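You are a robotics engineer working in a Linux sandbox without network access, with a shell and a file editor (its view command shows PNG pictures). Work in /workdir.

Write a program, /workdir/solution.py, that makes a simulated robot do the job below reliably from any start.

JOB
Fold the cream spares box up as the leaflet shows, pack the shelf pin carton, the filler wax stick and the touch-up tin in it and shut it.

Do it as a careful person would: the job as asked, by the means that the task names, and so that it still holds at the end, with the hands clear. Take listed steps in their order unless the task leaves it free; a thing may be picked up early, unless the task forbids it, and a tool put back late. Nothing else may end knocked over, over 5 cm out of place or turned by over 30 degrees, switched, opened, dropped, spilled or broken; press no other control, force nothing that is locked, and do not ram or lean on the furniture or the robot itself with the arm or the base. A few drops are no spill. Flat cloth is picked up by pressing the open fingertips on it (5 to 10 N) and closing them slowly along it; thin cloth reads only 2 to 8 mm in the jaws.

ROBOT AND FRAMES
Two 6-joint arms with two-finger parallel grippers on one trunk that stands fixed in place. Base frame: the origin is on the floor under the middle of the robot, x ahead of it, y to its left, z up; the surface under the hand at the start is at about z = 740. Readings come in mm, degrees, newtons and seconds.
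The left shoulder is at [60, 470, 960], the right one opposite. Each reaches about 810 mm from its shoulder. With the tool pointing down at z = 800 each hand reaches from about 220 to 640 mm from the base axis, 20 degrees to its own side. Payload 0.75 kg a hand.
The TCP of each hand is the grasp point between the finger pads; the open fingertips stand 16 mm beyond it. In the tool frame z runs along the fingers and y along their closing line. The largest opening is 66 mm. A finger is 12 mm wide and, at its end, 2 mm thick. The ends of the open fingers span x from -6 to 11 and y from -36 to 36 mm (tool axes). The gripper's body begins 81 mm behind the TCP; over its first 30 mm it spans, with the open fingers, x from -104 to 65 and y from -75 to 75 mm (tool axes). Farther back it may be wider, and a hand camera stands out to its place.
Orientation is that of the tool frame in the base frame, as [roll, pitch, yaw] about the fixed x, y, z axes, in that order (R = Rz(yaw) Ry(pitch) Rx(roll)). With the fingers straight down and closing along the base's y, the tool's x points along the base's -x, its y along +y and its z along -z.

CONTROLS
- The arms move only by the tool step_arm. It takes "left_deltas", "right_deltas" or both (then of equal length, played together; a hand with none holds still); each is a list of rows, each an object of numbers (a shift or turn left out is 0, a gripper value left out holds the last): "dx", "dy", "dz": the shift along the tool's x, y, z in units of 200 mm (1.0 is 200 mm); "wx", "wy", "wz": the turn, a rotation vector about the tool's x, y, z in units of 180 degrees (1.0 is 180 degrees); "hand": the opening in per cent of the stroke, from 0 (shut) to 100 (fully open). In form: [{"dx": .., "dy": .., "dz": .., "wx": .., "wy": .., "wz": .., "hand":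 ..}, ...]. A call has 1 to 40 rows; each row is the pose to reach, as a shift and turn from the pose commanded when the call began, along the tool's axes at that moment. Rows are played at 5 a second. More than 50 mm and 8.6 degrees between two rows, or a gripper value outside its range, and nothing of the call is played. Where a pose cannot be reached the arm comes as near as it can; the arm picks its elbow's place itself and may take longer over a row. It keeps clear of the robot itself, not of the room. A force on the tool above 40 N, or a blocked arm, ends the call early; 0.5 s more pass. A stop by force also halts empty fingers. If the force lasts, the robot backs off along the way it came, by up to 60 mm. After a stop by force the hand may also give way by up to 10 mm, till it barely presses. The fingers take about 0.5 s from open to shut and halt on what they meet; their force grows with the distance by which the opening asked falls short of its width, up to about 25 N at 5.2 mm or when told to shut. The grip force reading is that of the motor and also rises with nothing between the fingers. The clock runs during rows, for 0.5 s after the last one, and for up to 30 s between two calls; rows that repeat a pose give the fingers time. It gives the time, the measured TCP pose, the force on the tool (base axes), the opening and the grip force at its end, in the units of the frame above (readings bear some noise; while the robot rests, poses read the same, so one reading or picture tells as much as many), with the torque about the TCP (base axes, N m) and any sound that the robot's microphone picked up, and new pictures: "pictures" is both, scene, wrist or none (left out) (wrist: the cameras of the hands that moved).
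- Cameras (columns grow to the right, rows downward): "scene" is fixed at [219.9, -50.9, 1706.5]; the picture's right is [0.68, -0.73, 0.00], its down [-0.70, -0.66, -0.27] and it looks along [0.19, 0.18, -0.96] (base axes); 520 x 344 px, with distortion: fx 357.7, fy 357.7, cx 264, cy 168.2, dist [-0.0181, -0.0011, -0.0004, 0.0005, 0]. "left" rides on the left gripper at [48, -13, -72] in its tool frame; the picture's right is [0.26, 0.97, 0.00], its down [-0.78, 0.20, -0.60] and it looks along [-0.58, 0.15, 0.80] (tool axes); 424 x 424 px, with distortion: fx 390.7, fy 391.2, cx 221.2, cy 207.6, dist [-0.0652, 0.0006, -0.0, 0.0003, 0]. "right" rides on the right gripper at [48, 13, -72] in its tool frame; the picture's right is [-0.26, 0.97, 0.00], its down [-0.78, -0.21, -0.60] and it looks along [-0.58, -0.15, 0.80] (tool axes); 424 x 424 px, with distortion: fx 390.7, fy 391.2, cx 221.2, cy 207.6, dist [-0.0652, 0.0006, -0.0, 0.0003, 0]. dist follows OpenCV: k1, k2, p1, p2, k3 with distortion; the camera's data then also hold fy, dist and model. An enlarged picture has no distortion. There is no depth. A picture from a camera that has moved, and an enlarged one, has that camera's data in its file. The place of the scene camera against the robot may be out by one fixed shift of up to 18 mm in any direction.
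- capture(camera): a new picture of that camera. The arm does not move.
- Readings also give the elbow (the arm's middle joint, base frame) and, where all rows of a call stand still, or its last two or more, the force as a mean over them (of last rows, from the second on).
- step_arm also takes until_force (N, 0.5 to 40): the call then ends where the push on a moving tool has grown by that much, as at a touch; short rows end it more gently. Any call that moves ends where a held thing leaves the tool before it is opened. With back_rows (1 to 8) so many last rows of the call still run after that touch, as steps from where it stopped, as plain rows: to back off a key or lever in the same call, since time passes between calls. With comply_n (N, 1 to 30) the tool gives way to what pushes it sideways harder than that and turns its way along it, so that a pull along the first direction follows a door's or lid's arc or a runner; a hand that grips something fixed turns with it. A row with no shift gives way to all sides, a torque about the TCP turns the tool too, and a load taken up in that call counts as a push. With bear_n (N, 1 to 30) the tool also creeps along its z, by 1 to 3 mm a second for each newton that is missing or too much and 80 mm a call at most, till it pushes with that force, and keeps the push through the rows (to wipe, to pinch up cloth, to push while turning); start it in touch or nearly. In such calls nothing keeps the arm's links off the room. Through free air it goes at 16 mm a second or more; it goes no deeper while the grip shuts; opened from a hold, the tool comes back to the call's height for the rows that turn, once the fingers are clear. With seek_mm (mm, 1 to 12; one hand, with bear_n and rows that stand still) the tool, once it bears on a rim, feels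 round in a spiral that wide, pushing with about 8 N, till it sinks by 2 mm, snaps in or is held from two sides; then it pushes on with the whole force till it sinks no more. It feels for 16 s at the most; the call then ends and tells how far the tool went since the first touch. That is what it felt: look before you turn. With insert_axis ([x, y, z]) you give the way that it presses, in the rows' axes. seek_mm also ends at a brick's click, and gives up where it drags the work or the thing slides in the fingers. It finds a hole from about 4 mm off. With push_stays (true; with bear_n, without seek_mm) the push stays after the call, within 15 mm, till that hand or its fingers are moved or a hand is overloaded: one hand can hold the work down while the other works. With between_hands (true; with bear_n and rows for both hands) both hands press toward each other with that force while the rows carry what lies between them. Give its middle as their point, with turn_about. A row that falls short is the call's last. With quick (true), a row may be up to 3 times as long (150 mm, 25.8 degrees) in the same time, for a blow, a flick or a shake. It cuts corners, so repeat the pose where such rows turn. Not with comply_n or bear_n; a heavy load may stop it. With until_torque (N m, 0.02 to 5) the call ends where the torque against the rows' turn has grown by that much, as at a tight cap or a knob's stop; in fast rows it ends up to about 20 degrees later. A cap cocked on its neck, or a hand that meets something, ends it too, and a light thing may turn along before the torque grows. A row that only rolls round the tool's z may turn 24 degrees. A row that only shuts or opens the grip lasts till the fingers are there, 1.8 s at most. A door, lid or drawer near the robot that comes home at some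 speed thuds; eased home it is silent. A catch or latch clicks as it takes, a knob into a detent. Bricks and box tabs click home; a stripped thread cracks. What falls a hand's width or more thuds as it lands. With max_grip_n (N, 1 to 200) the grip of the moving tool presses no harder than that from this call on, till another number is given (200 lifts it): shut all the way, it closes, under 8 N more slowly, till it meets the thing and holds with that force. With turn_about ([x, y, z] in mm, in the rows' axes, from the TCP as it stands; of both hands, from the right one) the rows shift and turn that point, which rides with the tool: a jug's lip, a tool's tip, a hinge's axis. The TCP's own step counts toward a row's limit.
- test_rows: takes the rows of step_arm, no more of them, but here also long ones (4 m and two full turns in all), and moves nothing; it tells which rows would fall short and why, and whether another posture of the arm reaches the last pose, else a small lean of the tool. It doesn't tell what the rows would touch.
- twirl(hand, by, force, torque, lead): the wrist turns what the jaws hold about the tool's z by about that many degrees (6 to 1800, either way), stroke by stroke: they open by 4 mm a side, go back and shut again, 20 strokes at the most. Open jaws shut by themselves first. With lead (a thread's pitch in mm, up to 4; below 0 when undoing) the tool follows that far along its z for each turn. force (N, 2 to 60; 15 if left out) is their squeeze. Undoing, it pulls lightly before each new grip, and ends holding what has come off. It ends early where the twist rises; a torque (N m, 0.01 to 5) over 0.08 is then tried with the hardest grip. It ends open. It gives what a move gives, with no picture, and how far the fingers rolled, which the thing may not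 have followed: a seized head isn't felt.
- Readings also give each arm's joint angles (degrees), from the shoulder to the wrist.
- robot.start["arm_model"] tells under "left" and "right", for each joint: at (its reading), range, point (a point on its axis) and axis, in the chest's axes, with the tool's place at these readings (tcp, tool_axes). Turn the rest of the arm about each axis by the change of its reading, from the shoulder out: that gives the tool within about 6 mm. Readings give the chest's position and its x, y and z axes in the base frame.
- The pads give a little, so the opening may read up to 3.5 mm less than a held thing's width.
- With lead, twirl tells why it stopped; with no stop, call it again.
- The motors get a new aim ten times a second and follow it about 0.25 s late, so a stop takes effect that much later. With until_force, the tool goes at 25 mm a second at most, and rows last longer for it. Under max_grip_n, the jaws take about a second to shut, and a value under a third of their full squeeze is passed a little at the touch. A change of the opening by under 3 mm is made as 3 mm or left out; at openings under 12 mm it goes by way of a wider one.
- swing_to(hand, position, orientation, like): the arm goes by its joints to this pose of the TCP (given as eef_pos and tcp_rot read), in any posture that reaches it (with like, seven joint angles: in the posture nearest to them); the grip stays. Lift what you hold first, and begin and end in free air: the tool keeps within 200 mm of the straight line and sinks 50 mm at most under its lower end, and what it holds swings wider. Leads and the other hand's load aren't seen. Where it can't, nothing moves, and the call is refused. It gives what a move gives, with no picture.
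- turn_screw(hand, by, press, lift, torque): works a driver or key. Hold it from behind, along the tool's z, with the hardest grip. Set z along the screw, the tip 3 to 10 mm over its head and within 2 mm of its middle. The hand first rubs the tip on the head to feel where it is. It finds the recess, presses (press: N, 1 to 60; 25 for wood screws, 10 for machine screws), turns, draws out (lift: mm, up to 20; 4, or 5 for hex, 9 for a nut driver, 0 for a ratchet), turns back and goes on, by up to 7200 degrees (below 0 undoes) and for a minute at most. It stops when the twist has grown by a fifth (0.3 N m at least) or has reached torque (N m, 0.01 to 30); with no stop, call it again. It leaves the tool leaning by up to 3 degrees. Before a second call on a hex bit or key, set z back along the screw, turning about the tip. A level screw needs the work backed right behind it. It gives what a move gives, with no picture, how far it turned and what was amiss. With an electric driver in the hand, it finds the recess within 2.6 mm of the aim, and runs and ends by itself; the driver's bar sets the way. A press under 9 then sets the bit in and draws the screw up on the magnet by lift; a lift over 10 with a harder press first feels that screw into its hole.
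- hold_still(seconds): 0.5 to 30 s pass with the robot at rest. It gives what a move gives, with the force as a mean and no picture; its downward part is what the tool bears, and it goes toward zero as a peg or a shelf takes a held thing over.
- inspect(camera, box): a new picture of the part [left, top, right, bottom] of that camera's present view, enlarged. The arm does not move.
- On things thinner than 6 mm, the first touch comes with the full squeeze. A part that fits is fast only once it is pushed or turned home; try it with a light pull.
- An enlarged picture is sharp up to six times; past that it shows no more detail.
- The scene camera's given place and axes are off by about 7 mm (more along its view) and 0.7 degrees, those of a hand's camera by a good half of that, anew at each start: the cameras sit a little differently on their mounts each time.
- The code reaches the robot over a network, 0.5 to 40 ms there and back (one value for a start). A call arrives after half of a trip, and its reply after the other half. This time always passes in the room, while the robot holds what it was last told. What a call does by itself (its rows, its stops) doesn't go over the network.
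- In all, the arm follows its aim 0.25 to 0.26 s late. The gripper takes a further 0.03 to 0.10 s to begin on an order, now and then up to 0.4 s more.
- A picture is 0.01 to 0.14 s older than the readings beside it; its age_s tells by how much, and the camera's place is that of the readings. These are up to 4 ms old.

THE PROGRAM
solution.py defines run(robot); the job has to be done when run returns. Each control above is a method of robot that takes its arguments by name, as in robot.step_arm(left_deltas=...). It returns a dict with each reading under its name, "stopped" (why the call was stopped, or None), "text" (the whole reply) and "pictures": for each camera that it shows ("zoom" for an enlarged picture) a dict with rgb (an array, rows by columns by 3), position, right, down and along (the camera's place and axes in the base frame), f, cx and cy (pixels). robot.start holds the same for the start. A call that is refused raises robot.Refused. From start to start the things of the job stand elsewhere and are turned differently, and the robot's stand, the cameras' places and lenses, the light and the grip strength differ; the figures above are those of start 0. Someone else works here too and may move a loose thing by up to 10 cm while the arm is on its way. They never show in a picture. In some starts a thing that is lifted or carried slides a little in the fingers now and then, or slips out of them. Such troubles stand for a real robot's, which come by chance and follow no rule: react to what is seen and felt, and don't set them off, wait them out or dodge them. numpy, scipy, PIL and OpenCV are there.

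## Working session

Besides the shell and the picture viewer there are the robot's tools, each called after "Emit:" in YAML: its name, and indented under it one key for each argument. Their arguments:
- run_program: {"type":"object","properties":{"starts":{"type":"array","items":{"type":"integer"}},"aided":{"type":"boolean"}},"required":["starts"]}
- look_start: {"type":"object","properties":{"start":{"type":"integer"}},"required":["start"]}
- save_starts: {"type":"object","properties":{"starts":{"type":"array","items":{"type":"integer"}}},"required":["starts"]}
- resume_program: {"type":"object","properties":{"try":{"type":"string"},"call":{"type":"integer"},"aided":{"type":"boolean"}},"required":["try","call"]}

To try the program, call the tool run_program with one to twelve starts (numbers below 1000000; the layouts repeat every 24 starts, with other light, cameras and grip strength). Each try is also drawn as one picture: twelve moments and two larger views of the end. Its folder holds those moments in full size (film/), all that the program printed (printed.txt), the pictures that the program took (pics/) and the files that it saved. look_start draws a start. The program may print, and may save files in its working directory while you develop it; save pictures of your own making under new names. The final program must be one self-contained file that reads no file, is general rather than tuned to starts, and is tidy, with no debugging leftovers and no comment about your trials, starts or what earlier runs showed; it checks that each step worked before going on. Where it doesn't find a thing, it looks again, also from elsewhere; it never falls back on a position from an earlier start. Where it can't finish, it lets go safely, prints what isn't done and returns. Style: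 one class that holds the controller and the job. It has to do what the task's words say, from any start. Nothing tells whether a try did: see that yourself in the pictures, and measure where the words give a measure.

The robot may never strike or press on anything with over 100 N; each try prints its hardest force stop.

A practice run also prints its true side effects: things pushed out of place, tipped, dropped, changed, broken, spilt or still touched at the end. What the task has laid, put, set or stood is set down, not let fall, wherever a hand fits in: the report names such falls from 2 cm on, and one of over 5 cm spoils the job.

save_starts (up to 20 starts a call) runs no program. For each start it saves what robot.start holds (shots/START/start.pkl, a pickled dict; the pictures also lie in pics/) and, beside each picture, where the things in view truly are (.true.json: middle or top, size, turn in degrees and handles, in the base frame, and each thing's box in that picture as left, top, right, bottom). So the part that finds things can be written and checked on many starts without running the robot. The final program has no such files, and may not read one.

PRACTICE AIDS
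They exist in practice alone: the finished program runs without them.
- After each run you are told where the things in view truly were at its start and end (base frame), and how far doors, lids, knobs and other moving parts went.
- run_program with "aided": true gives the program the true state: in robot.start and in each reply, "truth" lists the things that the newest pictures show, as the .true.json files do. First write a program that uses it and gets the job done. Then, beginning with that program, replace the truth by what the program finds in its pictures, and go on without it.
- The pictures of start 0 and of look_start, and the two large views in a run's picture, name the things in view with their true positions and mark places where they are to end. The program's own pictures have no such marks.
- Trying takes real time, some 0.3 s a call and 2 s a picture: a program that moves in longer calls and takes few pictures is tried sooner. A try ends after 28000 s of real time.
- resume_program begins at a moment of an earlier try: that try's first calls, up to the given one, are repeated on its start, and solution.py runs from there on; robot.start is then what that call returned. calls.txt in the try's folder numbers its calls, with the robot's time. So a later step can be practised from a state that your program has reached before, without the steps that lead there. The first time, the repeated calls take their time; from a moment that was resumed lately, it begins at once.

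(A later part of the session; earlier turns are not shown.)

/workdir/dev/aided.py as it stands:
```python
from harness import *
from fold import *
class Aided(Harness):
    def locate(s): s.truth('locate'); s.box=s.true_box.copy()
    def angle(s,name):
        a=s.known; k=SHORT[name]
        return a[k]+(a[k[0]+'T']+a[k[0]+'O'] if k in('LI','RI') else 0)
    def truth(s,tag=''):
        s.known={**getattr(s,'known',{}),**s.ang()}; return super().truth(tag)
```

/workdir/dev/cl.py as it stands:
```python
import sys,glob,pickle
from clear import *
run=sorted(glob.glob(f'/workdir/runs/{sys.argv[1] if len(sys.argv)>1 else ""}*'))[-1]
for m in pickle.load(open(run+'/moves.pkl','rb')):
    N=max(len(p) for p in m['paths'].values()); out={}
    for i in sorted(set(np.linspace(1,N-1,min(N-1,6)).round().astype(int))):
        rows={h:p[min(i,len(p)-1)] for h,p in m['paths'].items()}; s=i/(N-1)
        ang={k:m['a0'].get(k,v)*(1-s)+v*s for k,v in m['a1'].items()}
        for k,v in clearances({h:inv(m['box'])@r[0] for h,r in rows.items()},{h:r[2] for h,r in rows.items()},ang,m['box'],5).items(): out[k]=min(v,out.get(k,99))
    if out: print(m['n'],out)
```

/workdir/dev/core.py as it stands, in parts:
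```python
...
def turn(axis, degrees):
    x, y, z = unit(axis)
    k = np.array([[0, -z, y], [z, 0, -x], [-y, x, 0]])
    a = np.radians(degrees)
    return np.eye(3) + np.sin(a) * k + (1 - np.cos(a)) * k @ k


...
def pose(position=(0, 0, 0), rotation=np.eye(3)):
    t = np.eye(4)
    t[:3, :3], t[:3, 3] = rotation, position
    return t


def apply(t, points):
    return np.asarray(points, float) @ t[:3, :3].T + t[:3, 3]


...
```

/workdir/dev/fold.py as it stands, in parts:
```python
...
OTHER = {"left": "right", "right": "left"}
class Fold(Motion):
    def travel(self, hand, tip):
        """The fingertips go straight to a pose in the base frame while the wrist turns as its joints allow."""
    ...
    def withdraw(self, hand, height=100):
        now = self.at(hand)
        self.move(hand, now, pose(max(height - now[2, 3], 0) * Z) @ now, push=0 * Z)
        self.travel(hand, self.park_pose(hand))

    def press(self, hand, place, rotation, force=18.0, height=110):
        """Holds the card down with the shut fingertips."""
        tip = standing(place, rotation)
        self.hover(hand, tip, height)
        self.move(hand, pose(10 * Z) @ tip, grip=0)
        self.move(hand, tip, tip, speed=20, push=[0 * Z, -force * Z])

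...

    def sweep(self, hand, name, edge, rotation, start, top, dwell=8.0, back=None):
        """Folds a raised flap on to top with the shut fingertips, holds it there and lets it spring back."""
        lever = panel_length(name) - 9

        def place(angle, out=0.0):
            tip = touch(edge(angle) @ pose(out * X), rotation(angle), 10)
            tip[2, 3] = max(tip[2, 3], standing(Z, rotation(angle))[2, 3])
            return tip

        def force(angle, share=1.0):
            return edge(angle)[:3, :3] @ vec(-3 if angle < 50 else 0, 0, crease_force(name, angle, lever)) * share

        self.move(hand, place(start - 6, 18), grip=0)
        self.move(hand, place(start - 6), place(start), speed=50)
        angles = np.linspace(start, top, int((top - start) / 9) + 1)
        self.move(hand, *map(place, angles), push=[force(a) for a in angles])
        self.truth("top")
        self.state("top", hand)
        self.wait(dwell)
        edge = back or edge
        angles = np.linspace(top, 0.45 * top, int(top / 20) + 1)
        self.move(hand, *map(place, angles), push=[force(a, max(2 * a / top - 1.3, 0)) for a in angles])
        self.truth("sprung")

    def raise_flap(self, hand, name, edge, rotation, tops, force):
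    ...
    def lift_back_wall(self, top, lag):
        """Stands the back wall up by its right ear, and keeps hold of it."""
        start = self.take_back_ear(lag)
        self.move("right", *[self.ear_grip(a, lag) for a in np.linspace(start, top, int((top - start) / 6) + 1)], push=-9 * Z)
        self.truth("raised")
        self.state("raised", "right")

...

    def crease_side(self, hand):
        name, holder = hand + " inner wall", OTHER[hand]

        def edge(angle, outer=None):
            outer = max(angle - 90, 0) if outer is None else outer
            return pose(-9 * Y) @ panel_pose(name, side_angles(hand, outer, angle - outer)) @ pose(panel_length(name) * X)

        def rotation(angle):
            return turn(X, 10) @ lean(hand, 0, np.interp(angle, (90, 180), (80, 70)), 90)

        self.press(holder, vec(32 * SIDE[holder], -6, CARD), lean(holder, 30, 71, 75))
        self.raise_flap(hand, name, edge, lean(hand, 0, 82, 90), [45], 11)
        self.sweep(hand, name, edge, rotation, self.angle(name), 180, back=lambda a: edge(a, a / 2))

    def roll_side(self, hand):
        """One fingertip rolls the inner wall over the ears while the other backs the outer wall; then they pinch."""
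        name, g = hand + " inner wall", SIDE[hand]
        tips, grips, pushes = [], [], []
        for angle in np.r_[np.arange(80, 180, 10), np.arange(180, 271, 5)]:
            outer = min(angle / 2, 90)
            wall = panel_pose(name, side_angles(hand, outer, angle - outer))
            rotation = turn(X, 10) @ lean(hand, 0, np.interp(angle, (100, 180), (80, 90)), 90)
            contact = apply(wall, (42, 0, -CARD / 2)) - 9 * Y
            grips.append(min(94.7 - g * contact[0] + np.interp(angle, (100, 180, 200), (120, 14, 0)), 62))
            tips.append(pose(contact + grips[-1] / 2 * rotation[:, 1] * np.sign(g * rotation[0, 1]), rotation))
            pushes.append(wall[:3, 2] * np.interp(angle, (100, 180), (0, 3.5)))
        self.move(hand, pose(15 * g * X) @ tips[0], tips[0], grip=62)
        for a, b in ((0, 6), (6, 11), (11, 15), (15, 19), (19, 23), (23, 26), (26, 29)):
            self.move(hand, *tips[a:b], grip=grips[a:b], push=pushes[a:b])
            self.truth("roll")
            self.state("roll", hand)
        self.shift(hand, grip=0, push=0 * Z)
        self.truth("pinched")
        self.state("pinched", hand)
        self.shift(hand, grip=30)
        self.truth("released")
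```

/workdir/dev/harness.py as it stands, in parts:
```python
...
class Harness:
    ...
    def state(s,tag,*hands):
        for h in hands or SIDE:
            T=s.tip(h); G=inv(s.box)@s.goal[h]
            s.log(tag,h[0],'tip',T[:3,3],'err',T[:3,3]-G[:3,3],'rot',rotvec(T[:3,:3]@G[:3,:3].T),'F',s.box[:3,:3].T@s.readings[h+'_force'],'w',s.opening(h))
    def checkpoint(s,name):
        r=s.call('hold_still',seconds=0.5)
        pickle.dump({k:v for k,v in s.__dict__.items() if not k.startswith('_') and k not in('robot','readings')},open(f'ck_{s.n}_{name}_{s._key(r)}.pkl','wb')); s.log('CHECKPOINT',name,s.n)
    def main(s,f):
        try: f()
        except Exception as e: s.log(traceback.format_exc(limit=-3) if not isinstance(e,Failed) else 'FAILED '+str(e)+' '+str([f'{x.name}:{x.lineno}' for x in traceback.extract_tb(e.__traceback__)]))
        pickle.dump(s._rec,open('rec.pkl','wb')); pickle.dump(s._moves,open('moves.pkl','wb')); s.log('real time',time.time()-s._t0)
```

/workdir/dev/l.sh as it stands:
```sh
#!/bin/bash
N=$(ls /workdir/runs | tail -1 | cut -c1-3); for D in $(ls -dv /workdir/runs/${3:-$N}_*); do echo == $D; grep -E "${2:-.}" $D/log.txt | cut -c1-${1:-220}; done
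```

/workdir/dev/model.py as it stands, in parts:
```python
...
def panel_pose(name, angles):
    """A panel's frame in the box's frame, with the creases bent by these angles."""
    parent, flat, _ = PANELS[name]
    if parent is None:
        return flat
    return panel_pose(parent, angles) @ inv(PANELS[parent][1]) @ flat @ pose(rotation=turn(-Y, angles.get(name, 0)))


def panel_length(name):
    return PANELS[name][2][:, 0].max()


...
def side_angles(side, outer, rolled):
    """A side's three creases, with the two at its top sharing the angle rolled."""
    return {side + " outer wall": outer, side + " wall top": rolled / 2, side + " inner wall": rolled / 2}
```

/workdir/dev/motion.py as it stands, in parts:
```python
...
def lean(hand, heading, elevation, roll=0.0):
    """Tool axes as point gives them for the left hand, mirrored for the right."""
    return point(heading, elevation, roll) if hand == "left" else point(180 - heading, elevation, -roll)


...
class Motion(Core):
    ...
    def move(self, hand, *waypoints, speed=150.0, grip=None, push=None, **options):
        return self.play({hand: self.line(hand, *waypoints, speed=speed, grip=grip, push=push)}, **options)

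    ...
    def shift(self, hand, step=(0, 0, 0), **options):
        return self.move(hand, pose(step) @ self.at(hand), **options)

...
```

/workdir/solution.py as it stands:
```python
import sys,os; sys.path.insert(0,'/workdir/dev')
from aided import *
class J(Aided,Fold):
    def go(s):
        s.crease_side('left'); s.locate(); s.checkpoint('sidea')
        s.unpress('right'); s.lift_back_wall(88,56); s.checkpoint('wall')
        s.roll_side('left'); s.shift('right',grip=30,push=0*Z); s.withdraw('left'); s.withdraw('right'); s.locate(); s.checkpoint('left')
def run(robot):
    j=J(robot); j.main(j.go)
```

Emit:
resume_program:
  try: "041_start18"
  call: 182
  aided: true

```text
start 18: the program ran to its end; ended at 449 s after 42 calls; force stops 0; side effects: none; picture: runs/043_start18/film.png
truly, at the start (base frame, mm): cream spares box middle [371.0, -6.0, 741.0], turned -90.0 degrees; shelf pin carton middle [312.0, 276.0, 749.0], turned -107.0 degrees; cream spares box inside top [375.0, -6.0, 743.0], turned -90.0 degrees; filler wax stick middle [486.0, 245.0, 748.0], turned 90.0 degrees; touch-up tin middle [296.0, -285.0, 750.0], turned 113.0 degrees; cream spares box left front ear middle [288.0, 108.0, 741.0], turned to -0.0 degrees (shut 90.0, open 0.0); cream spares box left wall top middle [371.0, 152.0, 741.0], turned to 0.0 degrees (shut 90.0, open 0.0); cream spares box left outer wall middle [371.0, 118.0, 741.0], turned to -0.0 degrees (shut 90.0, open 0.0); cream spares box left inner wall middle [371.0, 185.0, 741.0], turned to 0.0 degrees (shut 90.0, open 0.0); cream spares box left back ear middle [454.0, 107.0, 741.0], turned to 0.0 degrees (shut 90.0, open 0.0); cream spares box front wall middle [286.0, -6.0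, 741.0], turned to 0.0 degrees (shut 90.0, open 0.0); cream spares box right front ear middle [287.0, -119.0, 741.0], turned to -0.0 degrees (shut 90.0, open 0.0); cream spares box right outer wall middle [370.0, -130.0, 741.0], turned to -0.0 degrees (shut 90.0, open 0.0); cream spares box back wall middle [455.0, -6.0, 741.0], turned to -0.0 degrees (shut 90.0, open 0.0); cream spares box right wall top middle [370.0, -164.0, 741.0], turned to 0.0 degrees (shut 90.0, open 0.0); cream spares box left lid wing middle [539.0, 98.0, 741.0], turned to 0.0 degrees (shut 90.0, open 0.0)
truly, at the end (base frame, mm): cream spares box middle [337.0, 8.0, 741.0], turned -92.0 degrees; shelf pin carton middle [310.0, 273.0, 749.0], turned -110.0 degrees; cream spares box inside top [341.0, 8.0, 743.0], turned -92.0 degrees; filler wax stick middle [486.0, 245.0, 748.0], turned 90.0 degrees; touch-up tin middle [296.0, -285.0, 750.0], turned 113.0 degrees; cream spares box left inner wall middle [344.0, 184.0, 782.0], turned to 40.0 degrees (shut 90.0, open 0.0); cream spares box right inner wall middle [330.0, -183.0, 742.0], turned to -0.1 degrees (shut 90.0, open 0.0); cream spares box left wall top middle [344.0, 164.0, 757.0], turned to 0.8 degrees (shut 90.0, open 0.0); cream spares box right wall top middle [331.0, -150.0, 742.0], turned to 0.2 degrees (shut 90.0, open 0.0); cream spares box left outer wall middle [342.0, 131.0, 749.0], turned to 13.7 degrees (shut 90.0, open 0.0); cream spares box right lid wing middle [470.0, -102.0, 819.0], turned to 0.0 degrees (shut 90.0, open 0.0); cream spares box right outer wall middle [332.0, -116.0, 742.0], turned to 0.1 degrees (shut 90.0, open 0.0); cream spares box left front ear middle [309.0, 100.0, 772.0], turned to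 87.0 degrees (shut 90.0, open 0.0); cream spares box left lid wing middle [479.0, 107.0, 819.0], turned to 0.0 degrees (shut 90.0, open 0.0); cream spares box right back ear middle [393.0, -85.0, 779.0], turned to 88.3 degrees (shut 90.0, open 0.0); cream spares box left back ear middle [400.0, 98.0, 779.0], turned to 83.2 degrees (shut 90.0, open 0.0)
truly, parts that move: cream spares box left front ear turns from 90 (shut) to 0 (open) degrees: -0 at the start, -18.8 to 172 on the way, 87 at the end; cream spares box left wall top turns from 90 (shut) to 0 (open) degrees: 0 at the start, 0 to 14.6 on the way, 0.8 at the end; cream spares box left outer wall turns from 90 (shut) to 0 (open) degrees: -0 at the start, -0 to 14 on the way, 13.7 at the end; cream spares box left inner wall turns from 90 (shut) to 0 (open) degrees: 0 at the start, 0 to 40.1 on the way, 40 at the end; cream spares box left back ear turns from 90 (shut) to 0 (open) degrees: 0 at the start, 0 to 83.2 on the way, 83.2 at the end; cream spares box front wall turns from 90 (shut) to 0 (open) degrees: 0 at the start, 0 to 91.8 on the way, 86.1 at the end; cream spares box right front ear turns from 90 (shut) to 0 (open) degrees: -0 at the start, -18.8 to 167 on the way, 98.9 at the end; cream spares box right outer wall turns from 90 (shut) to 0 (open) degrees: -0 at the start, -0 to 0.2 on the way, 0.1 at the end
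```

```bash
cd /workdir; dev/l.sh 200; cd dev; python3 cl.py
```

```text
== /workdir/runs/043_start18
[182 354s] resumed /workdir/runs/041_start18/ck_182_ears_354.1_320.pkl 354.1_320
[186 369s] TRUTH locate BW=34 FW=87 LBE=83 LFE=102 RFE=98 | box err [-0.3  0.2] -0.23 tilt 0 z 741.0
[190 374s] pry 0.78 [ 0.6  1.9 -0.2]
[191 377s] TRUTH pried BW=34 FW=87 LBE=83 LFE=102 LI=40 LO=2 LT=15 RFE=98 | box err [ 0.  -0.2] 0.23 tilt 0 z 741.0
[191 377s] pry l tip [-182.9  -11.7   45.2] err [ 7.7 -2.7 -0.2] rot [ 0.4 -0.7 -0.8] F [-3.8  0.5 -2.2] w 22.2
[194 387s] TRUTH locate BW=34 FW=87 LBE=83 LFE=102 LI=19 LO=1 LT=2 RFE=98 | box err [ 0.  -0.2] 0.23 tilt 0 z 741.0
[197 393s] TRUTH top BW=34 FW=87 LBE=83 LFE=102 LI=40 LO=14 LT=1 RFE=98 | box err [0. 0.] -0.0 tilt 0 z 741.0
[197 393s] top l tip [-42.5 -11.3  63.2] err [-4.1 -2.3 -6.9] rot [-0.8  1.   0.2] F [-5.3 -4.5  1.6] w 0.0
[199 404s] TRUTH sprung BW=34 FW=87 LBE=83 LFE=102 LI=40 LO=14 LT=1 RFE=98 | box err [0. 0.] -0.0 tilt 0 z 741.0
[199 404s] TRUTH locate BW=34 FW=87 LBE=83 LFE=102 LI=40 LO=14 LT=1 RFE=98 | box err [0. 0.] -0.0 tilt 0 z 741.0
[200 406s] CHECKPOINT sidea 200
[205 417s] ear r tip [89.9 56.  46.3] err [ 0.  -0.1 -0. ] rot [0.2 0.1 0.2] F [-0.3  0.8  1. ] w 35.9
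[207 420s] TRUTH raised BW=88 FW=87 LBE=83 LFE=102 LI=40 LO=14 LT=1 RFE=98 | box err [1.  1.8] -1.42 tilt 0 z 741.0
[207 420s] raised r tip [92.5 19.1 27.6] err [ 2.6  0.2 -2. ] rot [-0.5 -0.3 -0.5] F [-0.   0.2 11.3] w 2.0
[208 422s] CHECKPOINT wall 208
[210 424s] TRUTH roll BW=88 FW=87 LBE=83 LFE=102 LI=40 LO=14 LT=1 RFE=98 | box err [1.  1.8] -1.42 tilt 0 z 741.0
[210 424s] roll l tip [-123.8  -12.8   92. ] err [-0.8 -4.4 -1.3] rot [-0.3  0.  -0.3] F [-4.8 -2.9 -0.1] w 61.6
[211 426s] TRUTH roll BW=88 FW=87 LBE=83 LFE=102 LI=40 LO=14 LT=1 RFE=98 | box err [1.  1.8] -1.42 tilt 0 z 741.0
[211 426s] roll l tip [-80.7 -11.5  62.5] err [-3.3 -2.5 -6.2] rot [-0.3  0.6 -0.1] F [-6.1 -4.1  1.2] w 61.6
[212 427s] TRUTH roll BW=88 FW=87 LBE=83 LFE=102 LI=40 LO=14 LT=1 RFE=98 | box err [1.  1.8] -1.42 tilt 0 z 741.0
[212 427s] roll l tip [-75.9  -9.6  47.8] err [-4.7 -0.6 -5.5] rot [-0.6  0.7  0.4] F [-5.6 -3.6  1.4] w 46.4
[213 429s] TRUTH roll BW=88 FW=87 LBE=83 LFE=102 LI=40 LO=14 LT=1 RFE=98 | box err [1.  1.8] -1.42 tilt 0 z 741.0
[213 429s] roll l tip [-80.7  -7.8  34.5] err [-6.4  1.2 -4.8] rot [-0.4  0.9  0.7] F [1.4 0.6 2.5] w 40.6
[214 430s] TRUTH roll BW=88 FW=87 LBE=83 LFE=102 LI=40 LO=14 LT=1 RFE=98 | box err [1.  1.8] -1.42 tilt 0 z 741.0
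[214 430s] roll l tip [-86.1  -6.3  24.2] err [-6.5  2.7 -4.3] rot [-0.3  0.9  0.9] F [1.2 0.4 2.6] w 30.4
[215 431s] TRUTH roll BW=88 FW=87 LBE=83 LFE=99 LI=40 LO=14 LT=1 RFE=98 | box err [1.  1.8] -1.42 tilt 0 z 741.0
[215 431s] roll l tip [-90.6  -6.7  18.5] err [-6.2  2.3 -4.5] rot [-0.2  0.9  0.6] F [1.4 0.1 1.5] w 20.3
[216 432s] TRUTH roll BW=88 FW=86 LBE=83 LFE=83 LI=40 LO=14 LT=1 RFE=98 | box err [1.  1.8] -1.42 tilt 0 z 741.0
[216 432s] roll l tip [-97.1  -6.4  15.4] err [-7.3  2.6 -4.9] rot [-0.4  1.1  0.7] F [ 5.4  2.9 -3.3] w 9.0
[217 433s] TRUTH pinched BW=88 FW=86 LBE=83 LFE=87 LI=40 LO=14 LT=1 RFE=98 | box err [-1.2  1. ] -1.78 tilt 0 z 742.0
[217 433s] pinched l tip [-94.5  -6.   16.7] err [-4.7  3.  -3.7] rot [-0.2  0.2  0.7] F [4.3 2.7 0.3] w 2.0
[218 435s] TRUTH released BW=88 FW=86 LBE=83 LFE=87 LI=40 LO=14 LT=1 RFE=98 | box err [-1.2  1. ] -1.78 tilt 0 z 741.0
[223 447s] TRUTH locate LBE=83 LFE=87 LI=40 LO=14 LT=1 RFE=99 | box err [-1.  -1.7] -2.16 tilt 0 z 741.0
[224 448s] CHECKPOINT left 224
[224 448s] real time 151.92
205 {'r.d405-tuck flap': 2}
206 {'r.d405-tuck flap': 2}
207 {'r.d405-tuck flap': 0, 'r.d405-lid': 0, 'r.finger-right front ear': 2}
209 {'r.d405-tuck flap': 2, 'r.finger-right front ear': 2}
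210 {'r.d405-tuck flap': 2, 'r.finger-right front ear': 2}
211 {'r.d405-tuck flap': 2, 'r.finger-right front ear': 2}
212 {'r.d405-tuck flap': 1, 'r.finger-right front ear': 2}
213 {'r.d405-tuck flap': 1, 'r.finger-right front ear': 2}
214 {'r.d405-tuck flap': 1, 'r.finger-right front ear': 2}
215 {'r.d405-tuck flap': 1, 'r.finger-right front ear': 2}
216 {'r.d405-tuck flap': 1, 'r.finger-right front ear': 2, 'l.finger-left front ear': 2}
217 {'l.finger-left front ear': 0, 'r.d405-tuck flap': 1, 'r.finger-right front ear': 2}
218 {'r.d405-tuck flap': 1, 'r.finger-right front ear': 2}
```

```bash
cd /workdir; python3 - <<'E'
s=open('dev/fold.py').read()
old=s[s.index('    def crease_side'):s.index('        self.move(hand, pose(15 * g * X)')]
new='''    def crease_side(self, hand):
        name, holder = hand + " inner wall", OTHER[hand]

        def edge(outer, rolled):
            return pose(-5 * Y) @ panel_pose(name, side_angles(hand, outer, rolled)) @ pose(panel_length(name) * X)

        self.press(holder, vec(32 * SIDE[holder], -6, CARD), lean(holder, 30, 71, 75))
        self.raise_flap(hand, name, lambda a: edge(0, a), lean(hand, 0, 78, -90), [45], 11)
        self.sweep(hand, name, lambda a: edge(np.clip(a - 30, 0, 90), a - np.clip(a - 30, 0, 90)),
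                   lambda a: lean(hand, 0, np.interp(a, (40, 100), (55, 42)), -90), self.angle(name), 135, overlap=20, effort=0.4)

    def roll_side(self, hand):
        """One fingertip rolls the inner wall over the ears while the other backs the outer wall; then they pinch."""
        name, g = hand + " inner wall", SIDE[hand]
        tips, grips, pushes = [], [], []
        for angle in np.r_[np.arange(70, 180, 10), np.arange(180, 271, 5)]:
            outer = min(angle - 30, 90)
            wall = panel_pose(name, side_angles(hand, outer, angle - outer))
            rotation = turn(X, 10) @ lean(hand, 0, np.interp(angle, (190, 240), (78, 90)), 90)
            contact = apply(wall, (40, 0, -CARD / 2)) - 9 * Y
            grips.append(min(94.7 - g * contact[0] + np.interp(angle, (120, 165, 185), (60, 14, 0)), 62))
            tips.append(pose(contact + grips[-1] / 2 * rotation[:, 1] * np.sign(g * rotation[0, 1]), rotation))
            pushes.append(wall[:3, 2] * np.interp(angle, (80, 150), (0, 2.5)))
'''
s=s.replace(old,new)
s=s.replace('((0, 6), (6, 11), (11, 15), (15, 19), (19, 23), (23, 26), (26, 29))','((0, 6), (6, 9), (9,12), (12, 15), (15, 19), (19, 23), (23, 26), (26, 30))')
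s=s.replace('dwell=8.0, back=None):','dwell=8.0, overlap=10, effort=1.0):').replace('        edge = back or edge\n','').replace('rotation(angle), 10)','rotation(angle), overlap)').replace('lever = panel_length(name) - 9','lever = (panel_length(name) - overlap + 1) / effort')
s=s.replace('self.lift_back_wall(88, 56)','self.lift_back_wall(88, 53)')
open('dev/fold.py','w').write(s)
E
sed -i 's/(88,56)/(88,54)/' solution.py
```

```text
(no output)
```

Emit:
resume_program:
  try: "041_start18"
  call: 182
  aided: true

```text
start 18: the program ran to its end; ended at 421 s after 27 calls; force stops 0; side effects: sp box right back ear is still touched; sp box right front ear is still touched; sp box left inner is still touched; picture: runs/044_start18/film.png
truly, at the start (base frame, mm): cream spares box middle [371.0, -6.0, 741.0], turned -90.0 degrees; shelf pin carton middle [312.0, 276.0, 749.0], turned -107.0 degrees; cream spares box inside top [375.0, -6.0, 743.0], turned -90.0 degrees; filler wax stick middle [486.0, 245.0, 748.0], turned 90.0 degrees; touch-up tin middle [296.0, -285.0, 750.0], turned 113.0 degrees; cream spares box left front ear middle [288.0, 108.0, 741.0], turned to -0.0 degrees (shut 90.0, open 0.0); cream spares box left wall top middle [371.0, 152.0, 741.0], turned to 0.0 degrees (shut 90.0, open 0.0); cream spares box left outer wall middle [371.0, 118.0, 741.0], turned to -0.0 degrees (shut 90.0, open 0.0); cream spares box left inner wall middle [371.0, 185.0, 741.0], turned to 0.0 degrees (shut 90.0, open 0.0); cream spares box left back ear middle [454.0, 107.0, 741.0], turned to 0.0 degrees (shut 90.0, open 0.0); cream spares box front wall middle [286.0, -6.0, 741.0], turned to 0.0 degrees (shut 90.0, open 0.0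); cream spares box right front ear middle [287.0, -119.0, 741.0], turned to -0.0 degrees (shut 90.0, open 0.0); cream spares box right outer wall middle [370.0, -130.0, 741.0], turned to -0.0 degrees (shut 90.0, open 0.0); cream spares box back wall middle [455.0, -6.0, 741.0], turned to -0.0 degrees (shut 90.0, open 0.0); cream spares box right wall top middle [370.0, -164.0, 741.0], turned to 0.0 degrees (shut 90.0, open 0.0); cream spares box left lid wing middle [539.0, 98.0, 741.0], turned to 0.0 degrees (shut 90.0, open 0.0)
truly, at the end (base frame, mm): cream spares box middle [341.0, 6.0, 741.0], turned -93.0 degrees; cream spares box inside top [345.0, 6.0, 743.0], turned -93.0 degrees; filler wax stick middle [486.0, 245.0, 748.0], turned 90.0 degrees; touch-up tin middle [296.0, -285.0, 750.0], turned 113.0 degrees; cream spares box right back ear middle [369.0, -85.0, 772.0], turned to 88.8 degrees (shut 90.0, open 0.0); cream spares box right front ear middle [305.0, -78.0, 772.0], turned to 98.4 degrees (shut 90.0, open 0.0); cream spares box left inner wall middle [347.0, 141.0, 829.0], turned to 11.8 degrees (shut 90.0, open 0.0); cream spares box right outer wall middle [336.0, -117.0, 742.0], turned to 0.2 degrees (shut 90.0, open 0.0); cream spares box left wall top middle [347.0, 133.0, 797.0], turned to 7.9 degrees (shut 90.0, open 0.0); cream spares box right wall top middle [335.0, -151.0, 742.0], turned to 0.2 degrees (shut 90.0, open 0.0); cream spares box right lid wing middle [395.0, -100.0, 855.0], turned to 0.0 degrees (shut 90.0, open 0.0); cream spares box left outer wall middle [346.0, 116.0, 768.0], turned to 58.1 degrees (shut 90.0, open 0.0); cream spares box back wall middle [397.0, 4.0, 772.0], turned to 87.8 degrees (shut 90.0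, open 0.0); cream spares box right inner wall middle [333.0, -184.0, 742.0], turned to -0.1 degrees (shut 90.0, open 0.0); cream spares box left front ear middle [312.0, 93.0, 772.0], turned to 102.3 degrees (shut 90.0, open 0.0); cream spares box left lid wing middle [405.0, 108.0, 855.0], turned to 0.0 degrees (shut 90.0, open 0.0)
truly, parts that move: cream spares box left front ear turns from 90 (shut) to 0 (open) degrees: -0 at the start, -0 to 102.3 on the way, 102.3 at the end; cream spares box left wall top turns from 90 (shut) to 0 (open) degrees: 0 at the start, 0 to 18.6 on the way, 7.9 at the end; cream spares box left outer wall turns from 90 (shut) to 0 (open) degrees: -0 at the start, -0 to 90.9 on the way, 58.1 at the end; cream spares box left inner wall turns from 90 (shut) to 0 (open) degrees: 0 at the start, 0 to 26.5 on the way, 11.8 at the end; cream spares box left back ear turns from 90 (shut) to 0 (open) degrees: 0 at the start, 0 to 90.7 on the way, 90.7 at the end; cream spares box front wall turns from 90 (shut) to 0 (open) degrees: 0 at the start, 0 to 88.7 on the way, 86 at the end; cream spares box right front ear turns from 90 (shut) to 0 (open) degrees: -0 at the start, -0 to 99.2 on the way, 98.4 at the end; cream spares box right outer wall turns from 90 (shut) to 0 (open) degrees: -0 at the start, -0 to 0.2 on the way, 0.2 at the end
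```

```bash
cd /workdir; dev/l.sh 200; cd dev; python3 cl.py
```

```text
== /workdir/runs/044_start18
[182 354s] resumed /workdir/runs/041_start18/ck_182_ears_354.1_320.pkl 354.1_320
[186 364s] TRUTH locate BW=34 FW=87 LBE=83 LFE=102 RBE=89 RFE=98 | box err [-0.3  0.2] -0.23 tilt 0 z 741.0
[190 370s] pry -0.0 [ 0.8 -0.3  0.1]
[191 372s] TRUTH pried BW=34 FW=87 LBE=83 LFE=102 LI=26 LO=10 LT=16 RBE=89 RFE=98 | box err [0. 0.] 0.0 tilt 0 z 741.0
[191 372s] pry l tip [-181.5  -10.2   45.4] err [ 9.3 -5.2 -1. ] rot [-0.1 -0.3 -1. ] F [-3.   0.3 -4.3] w 22.2
[194 382s] TRUTH locate BW=34 FW=87 LBE=83 LFE=102 LI=11 LO=1 LT=5 RBE=89 RFE=98 | box err [0. 0.] 0.0 tilt 0 z 741.0
[197 389s] TRUTH top BW=34 FW=87 LBE=91 LFE=102 LI=26 LO=91 LT=18 RBE=89 RFE=98 | box err [0. 0.] 0.0 tilt 0 z 741.0
[197 389s] top l tip [-64.1  -6.6  96.7] err [-0.4 -1.6 -1.1] rot [-0.2  0.  -0.3] F [-5.2 -5.2  3.9] w 0.0
[199 399s] TRUTH sprung BW=34 FW=86 LBE=91 LFE=102 LI=12 LO=51 LT=8 RBE=89 RFE=98 | box err [0. 0.] 0.0 tilt 0 z 741.0
[199 399s] TRUTH locate BW=34 FW=86 LBE=91 LFE=102 LI=12 LO=51 LT=8 RBE=89 RFE=98 | box err [0. 0.] 0.0 tilt 0 z 741.0
[200 400s] CHECKPOINT sidea 200
[205 411s] ear r tip [90.3 56.3 46.2] err [ 0.4  0.3 -0.1] rot [ 0.1 -0.1 -0.1] F [-0.6  0.2  3. ] w 35.9
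[207 415s] TRUTH raised BW=88 LI=12 LO=50 LT=8 RBE=89 RFE=98 | box err [0.6 2.1] -2.5 tilt 0 z 741.0
[207 415s] raised r tip [93.  18.7 27.7] err [ 3.1 -0.2 -1.9] rot [-0.4 -0.  -0.7] F [ 0.6  1.5 12.1] w 2.0
[208 416s] CHECKPOINT wall 208
[209 421s]   text: ['left hand out of reach, approached as far as the arm can: row 20 (row 20: joint 6 at its end (1 is at the shoulder); short by 2.0 mm and 4.0 degrees)']
[209 421s] FAILED a pose was out of reach ['main:58', 'go:7', 'roll_side:228', 'move:72', 'play:35', 'play:55']
[209 421s] real time 105.22
207 {'r.d405-tuck flap': 0, 'r.d405-lid': 0}
209 {'l.finger-left inner wall': 2}
```

```bash
cd /workdir; python3 - <<'E'
s=open('dev/fold.py').read()
s=s.replace('''        self.move(hand, pose(15 * g * X) @ tips[0], tips[0], grip=62)
''','''        self.shift(hand, 30 * g * X)
        self.travel(hand, self.box @ pose(35 * g * X) @ tips[0])
        self.locate()
        self.move(hand, pose(15 * g * X) @ tips[0], tips[0], grip=62)
''')
open('dev/fold.py','w').write(s)
E
cat > solution.py <<'E'
import sys,os; sys.path.insert(0,'/workdir/dev')
from aided import *
class J(Aided,Fold):
    def go(s):
        s.roll_side('left'); s.shift('right',grip=30,push=0*Z); s.withdraw('left'); s.withdraw('right'); s.locate(); s.checkpoint('left')
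        if s.angle('left inner wall')<260: return
        s.crease_side('right'); s.roll_side('right'); s.withdraw('right'); s.withdraw('left'); s.locate(); s.checkpoint('sides')
def run(robot):
    j=J(robot); j.main(j.go)
E
```

```text
(no output)
```

Emit:
resume_program:
  try: "044_start18"
  call: 208
  aided: true

```text
start 18: the program ran to its end; ended at 452 s after 19 calls; force stops 0; side effects: none; picture: runs/045_start18/film.png
truly, at the start (base frame, mm): cream spares box middle [371.0, -6.0, 741.0], turned -90.0 degrees; shelf pin carton middle [312.0, 276.0, 749.0], turned -107.0 degrees; cream spares box inside top [375.0, -6.0, 743.0], turned -90.0 degrees; filler wax stick middle [486.0, 245.0, 748.0], turned 90.0 degrees; touch-up tin middle [296.0, -285.0, 750.0], turned 113.0 degrees; cream spares box left front ear middle [288.0, 108.0, 741.0], turned to -0.0 degrees (shut 90.0, open 0.0); cream spares box left wall top middle [371.0, 152.0, 741.0], turned to 0.0 degrees (shut 90.0, open 0.0); cream spares box left outer wall middle [371.0, 118.0, 741.0], turned to -0.0 degrees (shut 90.0, open 0.0); cream spares box left inner wall middle [371.0, 185.0, 741.0], turned to 0.0 degrees (shut 90.0, open 0.0); cream spares box left back ear middle [454.0, 107.0, 741.0], turned to 0.0 degrees (shut 90.0, open 0.0); cream spares box front wall middle [286.0, -6.0, 741.0], turned to 0.0 degrees (shut 90.0, open 0.0); cream spares box right front ear middle [287.0, -119.0, 741.0], turned to -0.0 degrees (shut 90.0, open 0.0); cream spares box right outer wall middle [370.0, -130.0, 741.0], turned to -0.0 degrees (shut 90.0, open 0.0); cream spares box back wall middle [455.0, -6.0, 741.0], turned to -0.0 degrees (shut 90.0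, open 0.0); cream spares box right wall top middle [370.0, -164.0, 741.0], turned to 0.0 degrees (shut 90.0, open 0.0); cream spares box left lid wing middle [539.0, 98.0, 741.0], turned to 0.0 degrees (shut 90.0, open 0.0)
truly, at the end (base frame, mm): cream spares box middle [331.0, 11.0, 741.0], turned -98.0 degrees; shelf pin carton middle [310.0, 276.0, 749.0], turned -108.0 degrees; cream spares box inside top [335.0, 10.0, 743.0], turned -98.0 degrees; filler wax stick middle [486.0, 245.0, 748.0], turned 90.0 degrees; touch-up tin middle [296.0, -285.0, 750.0], turned 113.0 degrees; cream spares box right inner wall middle [306.0, -178.0, 744.0], turned to 1.0 degrees (shut 90.0, open 0.0); cream spares box left inner wall middle [346.0, 115.0, 814.0], turned to 37.1 degrees (shut 90.0, open 0.0); cream spares box right wall top middle [310.0, -145.0, 742.0], turned to 1.0 degrees (shut 90.0, open 0.0); cream spares box right lid wing middle [454.0, -111.0, 819.0], turned to 0.0 degrees (shut 90.0, open 0.0); cream spares box left outer wall middle [347.0, 122.0, 766.0], turned to 51.7 degrees (shut 90.0, open 0.0); cream spares box left front ear middle [313.0, 104.0, 771.0], turned to 89.4 degrees (shut 90.0, open 0.0); cream spares box right back ear middle [378.0, -89.0, 779.0], turned to 82.8 degrees (shut 90.0, open 0.0); cream spares box right outer wall middle [315.0, -112.0, 742.0], turned to 0.5 degrees (shut 90.0, open 0.0); cream spares box left back ear middle [402.0, 93.0, 779.0], turned to 87.8 degrees (shut 90.0, open 0.0); cream spares box left lid wing middle [482.0, 96.0, 819.0], turned to 0.0 degrees (shut 90.0, open 0.0); cream spares box right front ear middle [289.0, -73.0, 771.0], turned to 92.1 degrees (shut 90.0, open 0.0)
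truly, parts that move: cream spares box left front ear turns from 90 (shut) to 0 (open) degrees: -0 at the start, -0 to 102.3 on the way, 89.4 at the end; cream spares box left wall top turns from 90 (shut) to 0 (open) degrees: 0 at the start, 0 to 98 on the way, 53.7 at the end; cream spares box left outer wall turns from 90 (shut) to 0 (open) degrees: -0 at the start, -0 to 90.9 on the way, 51.7 at the end; cream spares box left inner wall turns from 90 (shut) to 0 (open) degrees: 0 at the start, 0 to 75.5 on the way, 37.1 at the end; cream spares box left back ear turns from 90 (shut) to 0 (open) degrees: 0 at the start, 0 to 94.7 on the way, 87.8 at the end; cream spares box front wall turns from 90 (shut) to 0 (open) degrees: 0 at the start, 0 to 88.8 on the way, 88.5 at the end; cream spares box right front ear turns from 90 (shut) to 0 (open) degrees: -0 at the start, -0 to 99.2 on the way, 92.1 at the end; cream spares box right outer wall turns from 90 (shut) to 0 (open) degrees: -0 at the start, -0 to 9.4 on the way, 0.5 at the end
```

```bash
cd /workdir; dev/l.sh 200; cd dev; python3 cl.py
```

```text
== /workdir/runs/045_start18
[208 416s] resumed /workdir/runs/044_start18/ck_208_wall_416.1_340.pkl 416.1_340
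[210 423s] TRUTH locate BW=88 FW=86 LI=12 LO=50 LT=8 RBE=89 RFE=98 | box err [0.6 1.8] -2.27 tilt 0 z 741.0
[212 426s] TRUTH roll LBE=91 LFE=102 LI=18 LO=90 LT=14 RBE=89 RFE=98 | box err [0.1 0. ] 0.05 tilt 0 z 741.0
[212 426s] roll l tip [-104.4   -9.2   96.8] err [-1.3 -1.3 -1.3] rot [-0.3  0.1  0.1] F [-7.  -3.9  0.2] w 61.6
[213 427s] TRUTH roll LBE=94 LFE=102 LI=29 LO=90 LT=34 RBE=89 RFE=98 | box err [0.1 0. ] 0.05 tilt 0 z 741.0
[213 427s] roll l tip [-87.9  -9.1  81. ] err [-1.6 -1.2 -2.2] rot [-0.4  0.3  0.1] F [-5.5 -3.3  2.6] w 61.6
[214 428s] TRUTH roll LBE=95 LFE=102 LI=28 LO=90 LT=64 RBE=89 RFE=98 | box err [0.1 0. ] 0.05 tilt 0 z 741.0
[214 428s] roll l tip [-76.2  -8.   61. ] err [-3.5  0.1 -2.5] rot [-0.3  0.3  0.2] F [-6.2 -4.4  2.6] w 49.5
[215 430s] TRUTH roll LBE=95 LFE=102 LI=27 LO=90 LT=79 RBE=89 RFE=98 | box err [0.1 0. ] 0.05 tilt 0 z 741.0
[215 430s] roll l tip [-73.9  -7.   51.7] err [-2.6  1.2 -1.6] rot [-0.1  0.1  0.3] F [-5.7 -3.1  3.3] w 46.4
[216 432s] TRUTH roll FW=86 LBE=95 LFE=94 LI=33 LO=90 LT=94 RBE=89 RFE=98 | box err [-0. -0.] 0.01 tilt 0 z 741.0
[216 432s] roll l tip [-76.9  -7.   39.2] err [-2.9  1.6 -2.4] rot [-0.3  0.4  0.4] F [-5.7 -3.2  2.8] w 40.6
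[217 433s] TRUTH roll FW=86 LBE=90 LFE=90 LI=49 LO=89 LT=98 RBE=89 RFE=98 | box err [-0. -0.] 0.01 tilt 0 z 741.0
[217 433s] roll l tip [-81.2  -7.3  31.2] err [-2.5  1.7 -0.9] rot [-0.2  0.2  0.5] F [-4.3 -3.3  4.2] w 30.0
[218 434s] TRUTH roll FW=86 LBE=90 LFE=91 LI=62 LO=90 LT=98 RBE=89 RFE=98 | box err [-0. -0.] 0.01 tilt 0 z 741.0
[218 434s] roll l tip [-84.7  -6.9  27.8] err [-1.6  2.1  1.4] rot [-0.   0.2  0.4] F [ 1.8 -0.3  6.9] w 22.2
[219 435s] TRUTH roll FW=86 LBE=89 LFE=89 LI=74 LO=89 LT=90 RBE=89 RFE=98 | box err [-0. -0.] 0.01 tilt 0 z 741.0
[219 435s] roll l tip [-85.9  -6.8  27.7] err [3.9 2.2 5.3] rot [ 0.3 -0.8  0.3] F [6.1 1.7 3.1] w 18.7
[220 436s] TRUTH pinched FW=86 LBE=89 LFE=89 LI=76 LO=89 LT=89 RBE=89 RFE=98 | box err [-0. -0.] 0.01 tilt 0 z 741.0
[220 436s] pinched l tip [-86.2  -6.8  27.7] err [3.6 2.2 5.4] rot [ 0.4 -0.9  0.2] F [5.5 2.  2.8] w 18.3
[221 437s] TRUTH released FW=86 LBE=89 LFE=89 LI=70 LO=89 LT=88 RBE=89 RFE=98 | box err [-0. -0.] 0.01 tilt 0 z 741.0
[226 451s] TRUTH locate LBE=88 LFE=89 LI=37 LO=52 LT=54 RBE=83 RI=1 RT=1 | box err [-3.8 -9.8] -5.2 tilt 0 z 741.0
[227 452s] CHECKPOINT left 227
[227 452s] real time 63.19
209 {'r.finger-right front ear': 2}
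210 {'r.finger-right front ear': 2}
211 {'l.finger-left inner wall': 4}
216 {'r.finger-right front ear': 1}
217 {'r.finger-right front ear': 1, 'l.finger-left wall top': 2}
218 {'l.finger-left wall top': 1, 'r.finger-right front ear': 1, 'l.finger-left outer wall': 2}
219 {'l.finger-left outer wall': 1, 'r.finger-right front ear': 1, 'l.finger-left inner wall': 1}
220 {'l.finger-left inner wall': 0, 'r.finger-right front ear': 1}
221 {'r.finger-right front ear': 1}
```

```bash
cd /workdir; python3 - <<'E'
s=open('dev/fold.py').read()
s=s.replace('np.arange(180, 271, 5)]','np.arange(180, 241, 6)]')
old=s[s.index('        for a, b in ((0, 6)'):]
new='''        self.move(hand, *tips, grip=grips, push=pushes)
        self.truth("roll")
        self.state("roll", hand)

        def straddle(opening):
            return pose((g * (94.7 - opening / 2), -5, 8), rotation)

        self.move(hand, straddle(34), grip=[34], push=0 * Z, speed=40)
        self.truth("low")
        self.state("low", hand)
        self.move(hand, *map(straddle, (28, 22, 16, 10, 10)), grip=[28, 22, 15, 6, 0])
        self.truth("pinched")
        self.state("pinched", hand)
        self.shift(hand, grip=14)
        self.truth("eased")
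        self.shift(hand, grip=30)
        self.truth("released")
'''
open('dev/fold.py','w').write(s.replace(old,new))
E
```

```text
(no output)
```

Emit:
resume_program:
  try: "044_start18"
  call: 208
  aided: true

```text
start 18: the program ran to its end; ended at 535 s after 44 calls; force stops 0; side effects: none; picture: runs/046_start18/film.png
truly, at the start (base frame, mm): cream spares box middle [371.0, -6.0, 741.0], turned -90.0 degrees; shelf pin carton middle [312.0, 276.0, 749.0], turned -107.0 degrees; cream spares box inside top [375.0, -6.0, 743.0], turned -90.0 degrees; filler wax stick middle [486.0, 245.0, 748.0], turned 90.0 degrees; touch-up tin middle [296.0, -285.0, 750.0], turned 113.0 degrees; cream spares box left front ear middle [288.0, 108.0, 741.0], turned to -0.0 degrees (shut 90.0, open 0.0); cream spares box left wall top middle [371.0, 152.0, 741.0], turned to 0.0 degrees (shut 90.0, open 0.0); cream spares box left outer wall middle [371.0, 118.0, 741.0], turned to -0.0 degrees (shut 90.0, open 0.0); cream spares box left inner wall middle [371.0, 185.0, 741.0], turned to 0.0 degrees (shut 90.0, open 0.0); cream spares box left back ear middle [454.0, 107.0, 741.0], turned to 0.0 degrees (shut 90.0, open 0.0); cream spares box front wall middle [286.0, -6.0, 741.0], turned to 0.0 degrees (shut 90.0, open 0.0); cream spares box right front ear middle [287.0, -119.0, 741.0], turned to -0.0 degrees (shut 90.0, open 0.0); cream spares box right outer wall middle [370.0, -130.0, 741.0], turned to -0.0 degrees (shut 90.0, open 0.0); cream spares box back wall middle [455.0, -6.0, 741.0], turned to -0.0 degrees (shut 90.0, open 0.0); cream spares box right wall top middle [370.0, -164.0, 741.0], turned to 0.0 degrees (shut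 90.0, open 0.0); cream spares box left lid wing middle [539.0, 98.0, 741.0], turned to 0.0 degrees (shut 90.0, open 0.0)
truly, at the end (base frame, mm): cream spares box middle [339.0, 7.0, 741.0], turned -93.0 degrees; shelf pin carton middle [310.0, 276.0, 749.0], turned -108.0 degrees; cream spares box inside top [343.0, 6.0, 743.0], turned -93.0 degrees; filler wax stick middle [486.0, 245.0, 748.0], turned 90.0 degrees; touch-up tin middle [296.0, -285.0, 750.0], turned 113.0 degrees; cream spares box right lid wing middle [404.0, -102.0, 854.0], turned to 0.0 degrees (shut 90.0, open 0.0); cream spares box left lid wing middle [416.0, 107.0, 854.0], turned to 0.0 degrees (shut 90.0, open 0.0); cream spares box right inner wall middle [333.0, -97.0, 810.0], turned to 59.5 degrees (shut 90.0, open 0.0); cream spares box left wall top middle [344.0, 97.0, 803.0], turned to 74.8 degrees (shut 90.0, open 0.0); cream spares box right outer wall middle [332.0, -106.0, 766.0], turned to 51.8 degrees (shut 90.0, open 0.0); cream spares box left outer wall middle [344.0, 100.0, 772.0], turned to 89.7 degrees (shut 90.0, open 0.0); cream spares box left inner wall middle [344.0, 93.0, 774.0], turned to 104.3 degrees (shut 90.0, open 0.0); cream spares box tuck flap middle [422.0, 2.0, 932.0], turned to -0.0 degrees (shut 90.0, open 0.0)
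truly, parts that move: cream spares box left front ear turns from 90 (shut) to 0 (open) degrees: -0 at the start, -0 to 102.3 on the way, 89.5 at the end; cream spares box left wall top turns from 90 (shut) to 0 (open) degrees: 0 at the start, 0 to 97.8 on the way, 74.8 at the end; cream spares box left outer wall turns from 90 (shut) to 0 (open) degrees: -0 at the start, -0 to 90.1 on the way, 89.7 at the end; cream spares box left inner wall turns from 90 (shut) to 0 (open) degrees: 0 at the start, 0 to 108 on the way, 104.3 at the end; cream spares box left back ear turns from 90 (shut) to 0 (open) degrees: 0 at the start, 0 to 93.2 on the way, 89.9 at the end; cream spares box front wall turns from 90 (shut) to 0 (open) degrees: 0 at the start, 0 to 88.3 on the way, 87.1 at the end; cream spares box right front ear turns from 90 (shut) to 0 (open) degrees: -0 at the start, -0 to 99.4 on the way, 89.5 at the end; cream spares box right outer wall turns from 90 (shut) to 0 (open) degrees: -0 at the start, -0 to 90.7 on the way, 51.8 at the end
```

```bash
cd /workdir; dev/l.sh 200; cd dev; python3 cl.py
```

```text
== /workdir/runs/046_start18
[208 416s] resumed /workdir/runs/044_start18/ck_208_wall_416.1_340.pkl 416.1_340
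[210 423s] TRUTH locate BW=88 FW=86 LI=12 LO=50 LT=8 RBE=89 RFE=98 | box err [0.6 1.8] -2.27 tilt 0 z 741.0
[212 429s] TRUTH roll FW=86 LBE=93 LFE=93 LI=53 LO=90 LT=98 RBE=89 RFE=98 | box err [-0. -0.] 0.01 tilt 0 z 741.0
[212 429s] roll l tip [-81.4  -7.2  29.2] err [-1.3  1.8 -1. ] rot [0.1 0.1 0.6] F [-4.7 -2.9  3. ] w 29.2
[213 430s] TRUTH low FW=86 LBE=92 LFE=92 LI=59 LO=90 LT=98 RBE=89 RFE=98 | box err [-0. -0.] 0.01 tilt 0 z 741.0
[213 430s] low l tip [-79.1  -4.    8.9] err [-1.4  1.   0.9] rot [-0.   0.2  0.2] F [-5.3 -4.   4.7] w 32.8
[214 437s] TRUTH pinched BW=88 LBE=90 LFE=90 LI=108 LO=90 LT=72 RBE=89 RFE=99 | box err [0.5 1. ] -0.04 tilt 0 z 741.0
[214 437s] pinched l tip [-90.1  -3.5   8.7] err [-0.4  1.5  0.7] rot [0.1 0.2 0. ] F [ 3.9  2.  -0.7] w 8.6
[215 439s] TRUTH eased BW=88 LBE=90 LFE=90 LI=105 LO=90 LT=74 RBE=89 RFE=99 | box err [0.5 1. ] -0.04 tilt 0 z 741.0
[216 440s] TRUTH released BW=88 LBE=90 LFE=90 LI=105 LO=90 LT=74 RBE=89 RFE=99 | box err [0.5 1. ] -0.04 tilt 0 z 741.0
[221 453s] TRUTH locate LBE=90 LFE=90 LI=104 LO=90 LT=75 RBE=89 | box err [ 0.5 -2.3] -0.88 tilt 0 z 741.0
[222 454s] CHECKPOINT left 222
[226 466s] TRUTH locate BW=82 FW=87 LBE=90 LFE=90 LI=104 LID=-1 LO=90 LT=75 RFE=99 | box err [0. 0.] 0.14 tilt 0 z 741.0
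[230 471s] pry 0.3 [-1.1  1.3  0.1]
[231 474s] TRUTH pried BW=82 FW=87 LBE=90 LFE=90 LI=104 LO=90 LT=75 RBE=89 RI=33 RT=13 | box err [-0.  -0.1] -0.09 tilt 0 z 741.0
[231 474s] pry r tip [190.9  -4.   47.2] err [0.2 1.  0.9] rot [ 0.1  0.2 -0.2] F [ 8.9 -0.7  1.7] w 22.6
[234 484s] TRUTH locate BW=82 FW=87 LBE=90 LFE=90 LI=104 LO=90 LT=75 RFE=99 RI=20 | box err [-0.   0.1] -0.09 tilt 0 z 741.0
[237 490s] TRUTH top BW=82 FW=87 LBE=90 LFE=90 LI=104 LO=90 LT=75 RI=36 RO=91 RT=10 | box err [0. 0.] -0.0 tilt 0 z 741.0
[237 490s] top r tip [63.4 -4.6 97.3] err [-0.3  0.4 -0.5] rot [-0.2 -0.1  0.2] F [ 4.2 -2.6  3.8] w 0.0
[239 500s] TRUTH sprung BW=82 FW=87 LBE=90 LFE=90 LI=104 LO=90 LT=75 RBE=92 RI=20 RO=51 RT=1 | box err [0. 0.] -0.0 tilt 0 z 741.0
[241 507s] TRUTH locate BW=82 FW=87 LBE=90 LFE=90 LI=104 LO=90 LT=75 RFE=99 RI=20 RO=51 RT=1 | box err [0. 0.] -0.0 tilt 0 z 741.0
[243 514s] TRUTH roll FW=87 LBE=90 LFE=90 LI=104 LO=90 LT=75 RBE=91 RFE=95 RI=76 RO=90 RT=77 | box err [ 0.  -0.1] -0.03 tilt 0 z 741.0
[243 514s] roll r tip [82.3 -7.5 29.3] err [ 2.3  1.5 -0.9] rot [ 0.1  0.  -0.6] F [ 4.7 -1.9  2.9] w 29.6
[244 515s] TRUTH low FW=87 LBE=90 LFE=90 LI=104 LO=90 LT=75 RBE=91 RFE=91 RI=76 RO=89 RT=79 | box err [ 0.  -0.1] -0.03 tilt 0 z 741.0
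[244 515s] low r tip [78.2 -4.6  9.6] err [0.5 0.4 1.6] rot [-0.2  0.  -0.4] F [ 6.7 -3.6  5.4] w 34.3
[245 517s] TRUTH pinched FW=87 LBE=90 LFE=90 LI=104 LO=90 LT=75 RBE=90 RFE=90 RI=112 RO=90 RT=68 | box err [-1.  -0.1] -0.03 tilt 0 z 741.0
[245 517s] pinched r tip [90.1 -3.6  8.6] err [0.4 1.4 0.6] rot [-0.   0.1 -0. ] F [-4.8  2.9 -5.8] w 8.2
[246 517s] TRUTH eased FW=87 LBE=90 LFE=90 LI=104 LO=90 LT=75 RBE=90 RFE=90 RI=109 RO=90 RT=68 | box err [-1.  -0.1] -0.03 tilt 0 z 741.0
[247 518s] TRUTH released FW=87 LBE=90 LFE=90 LI=104 LO=90 LT=75 RBE=89 RFE=90 RI=102 RO=89 RT=67 | box err [-1.  -0.1] -0.03 tilt 0 z 741.0
[251 534s] TRUTH locate LBE=90 LFE=90 LI=104 LO=90 LT=75 RBE=88 RI=60 RO=52 RT=41 | box err [-0.7  0.2] 0.27 tilt 0 z 741.0
[252 535s] CHECKPOINT sides 252
[252 535s] real time 190.78
209 {'r.finger-right front ear': 2}
210 {'r.finger-right front ear': 2}
211 {'l.finger-left inner wall': 4}
212 {'r.finger-right front ear': 1, 'l.finger-left outer wall': 2}
213 {'l.finger-left outer wall': 2, 'r.finger-right front ear': 1}
214 {'l.finger-left outer wall': 2, 'l.finger-left inner wall': -1}
215 {'l.finger-left outer wall': 4}
242 {'r.finger-right inner wall': 5}
243 {'r.finger-right outer wall': 2}
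244 {'r.finger-right outer wall': 2}
245 {'r.finger-right outer wall': 2, 'r.finger-right inner wall': -1}
246 {'r.finger-right inner wall': 4}
```

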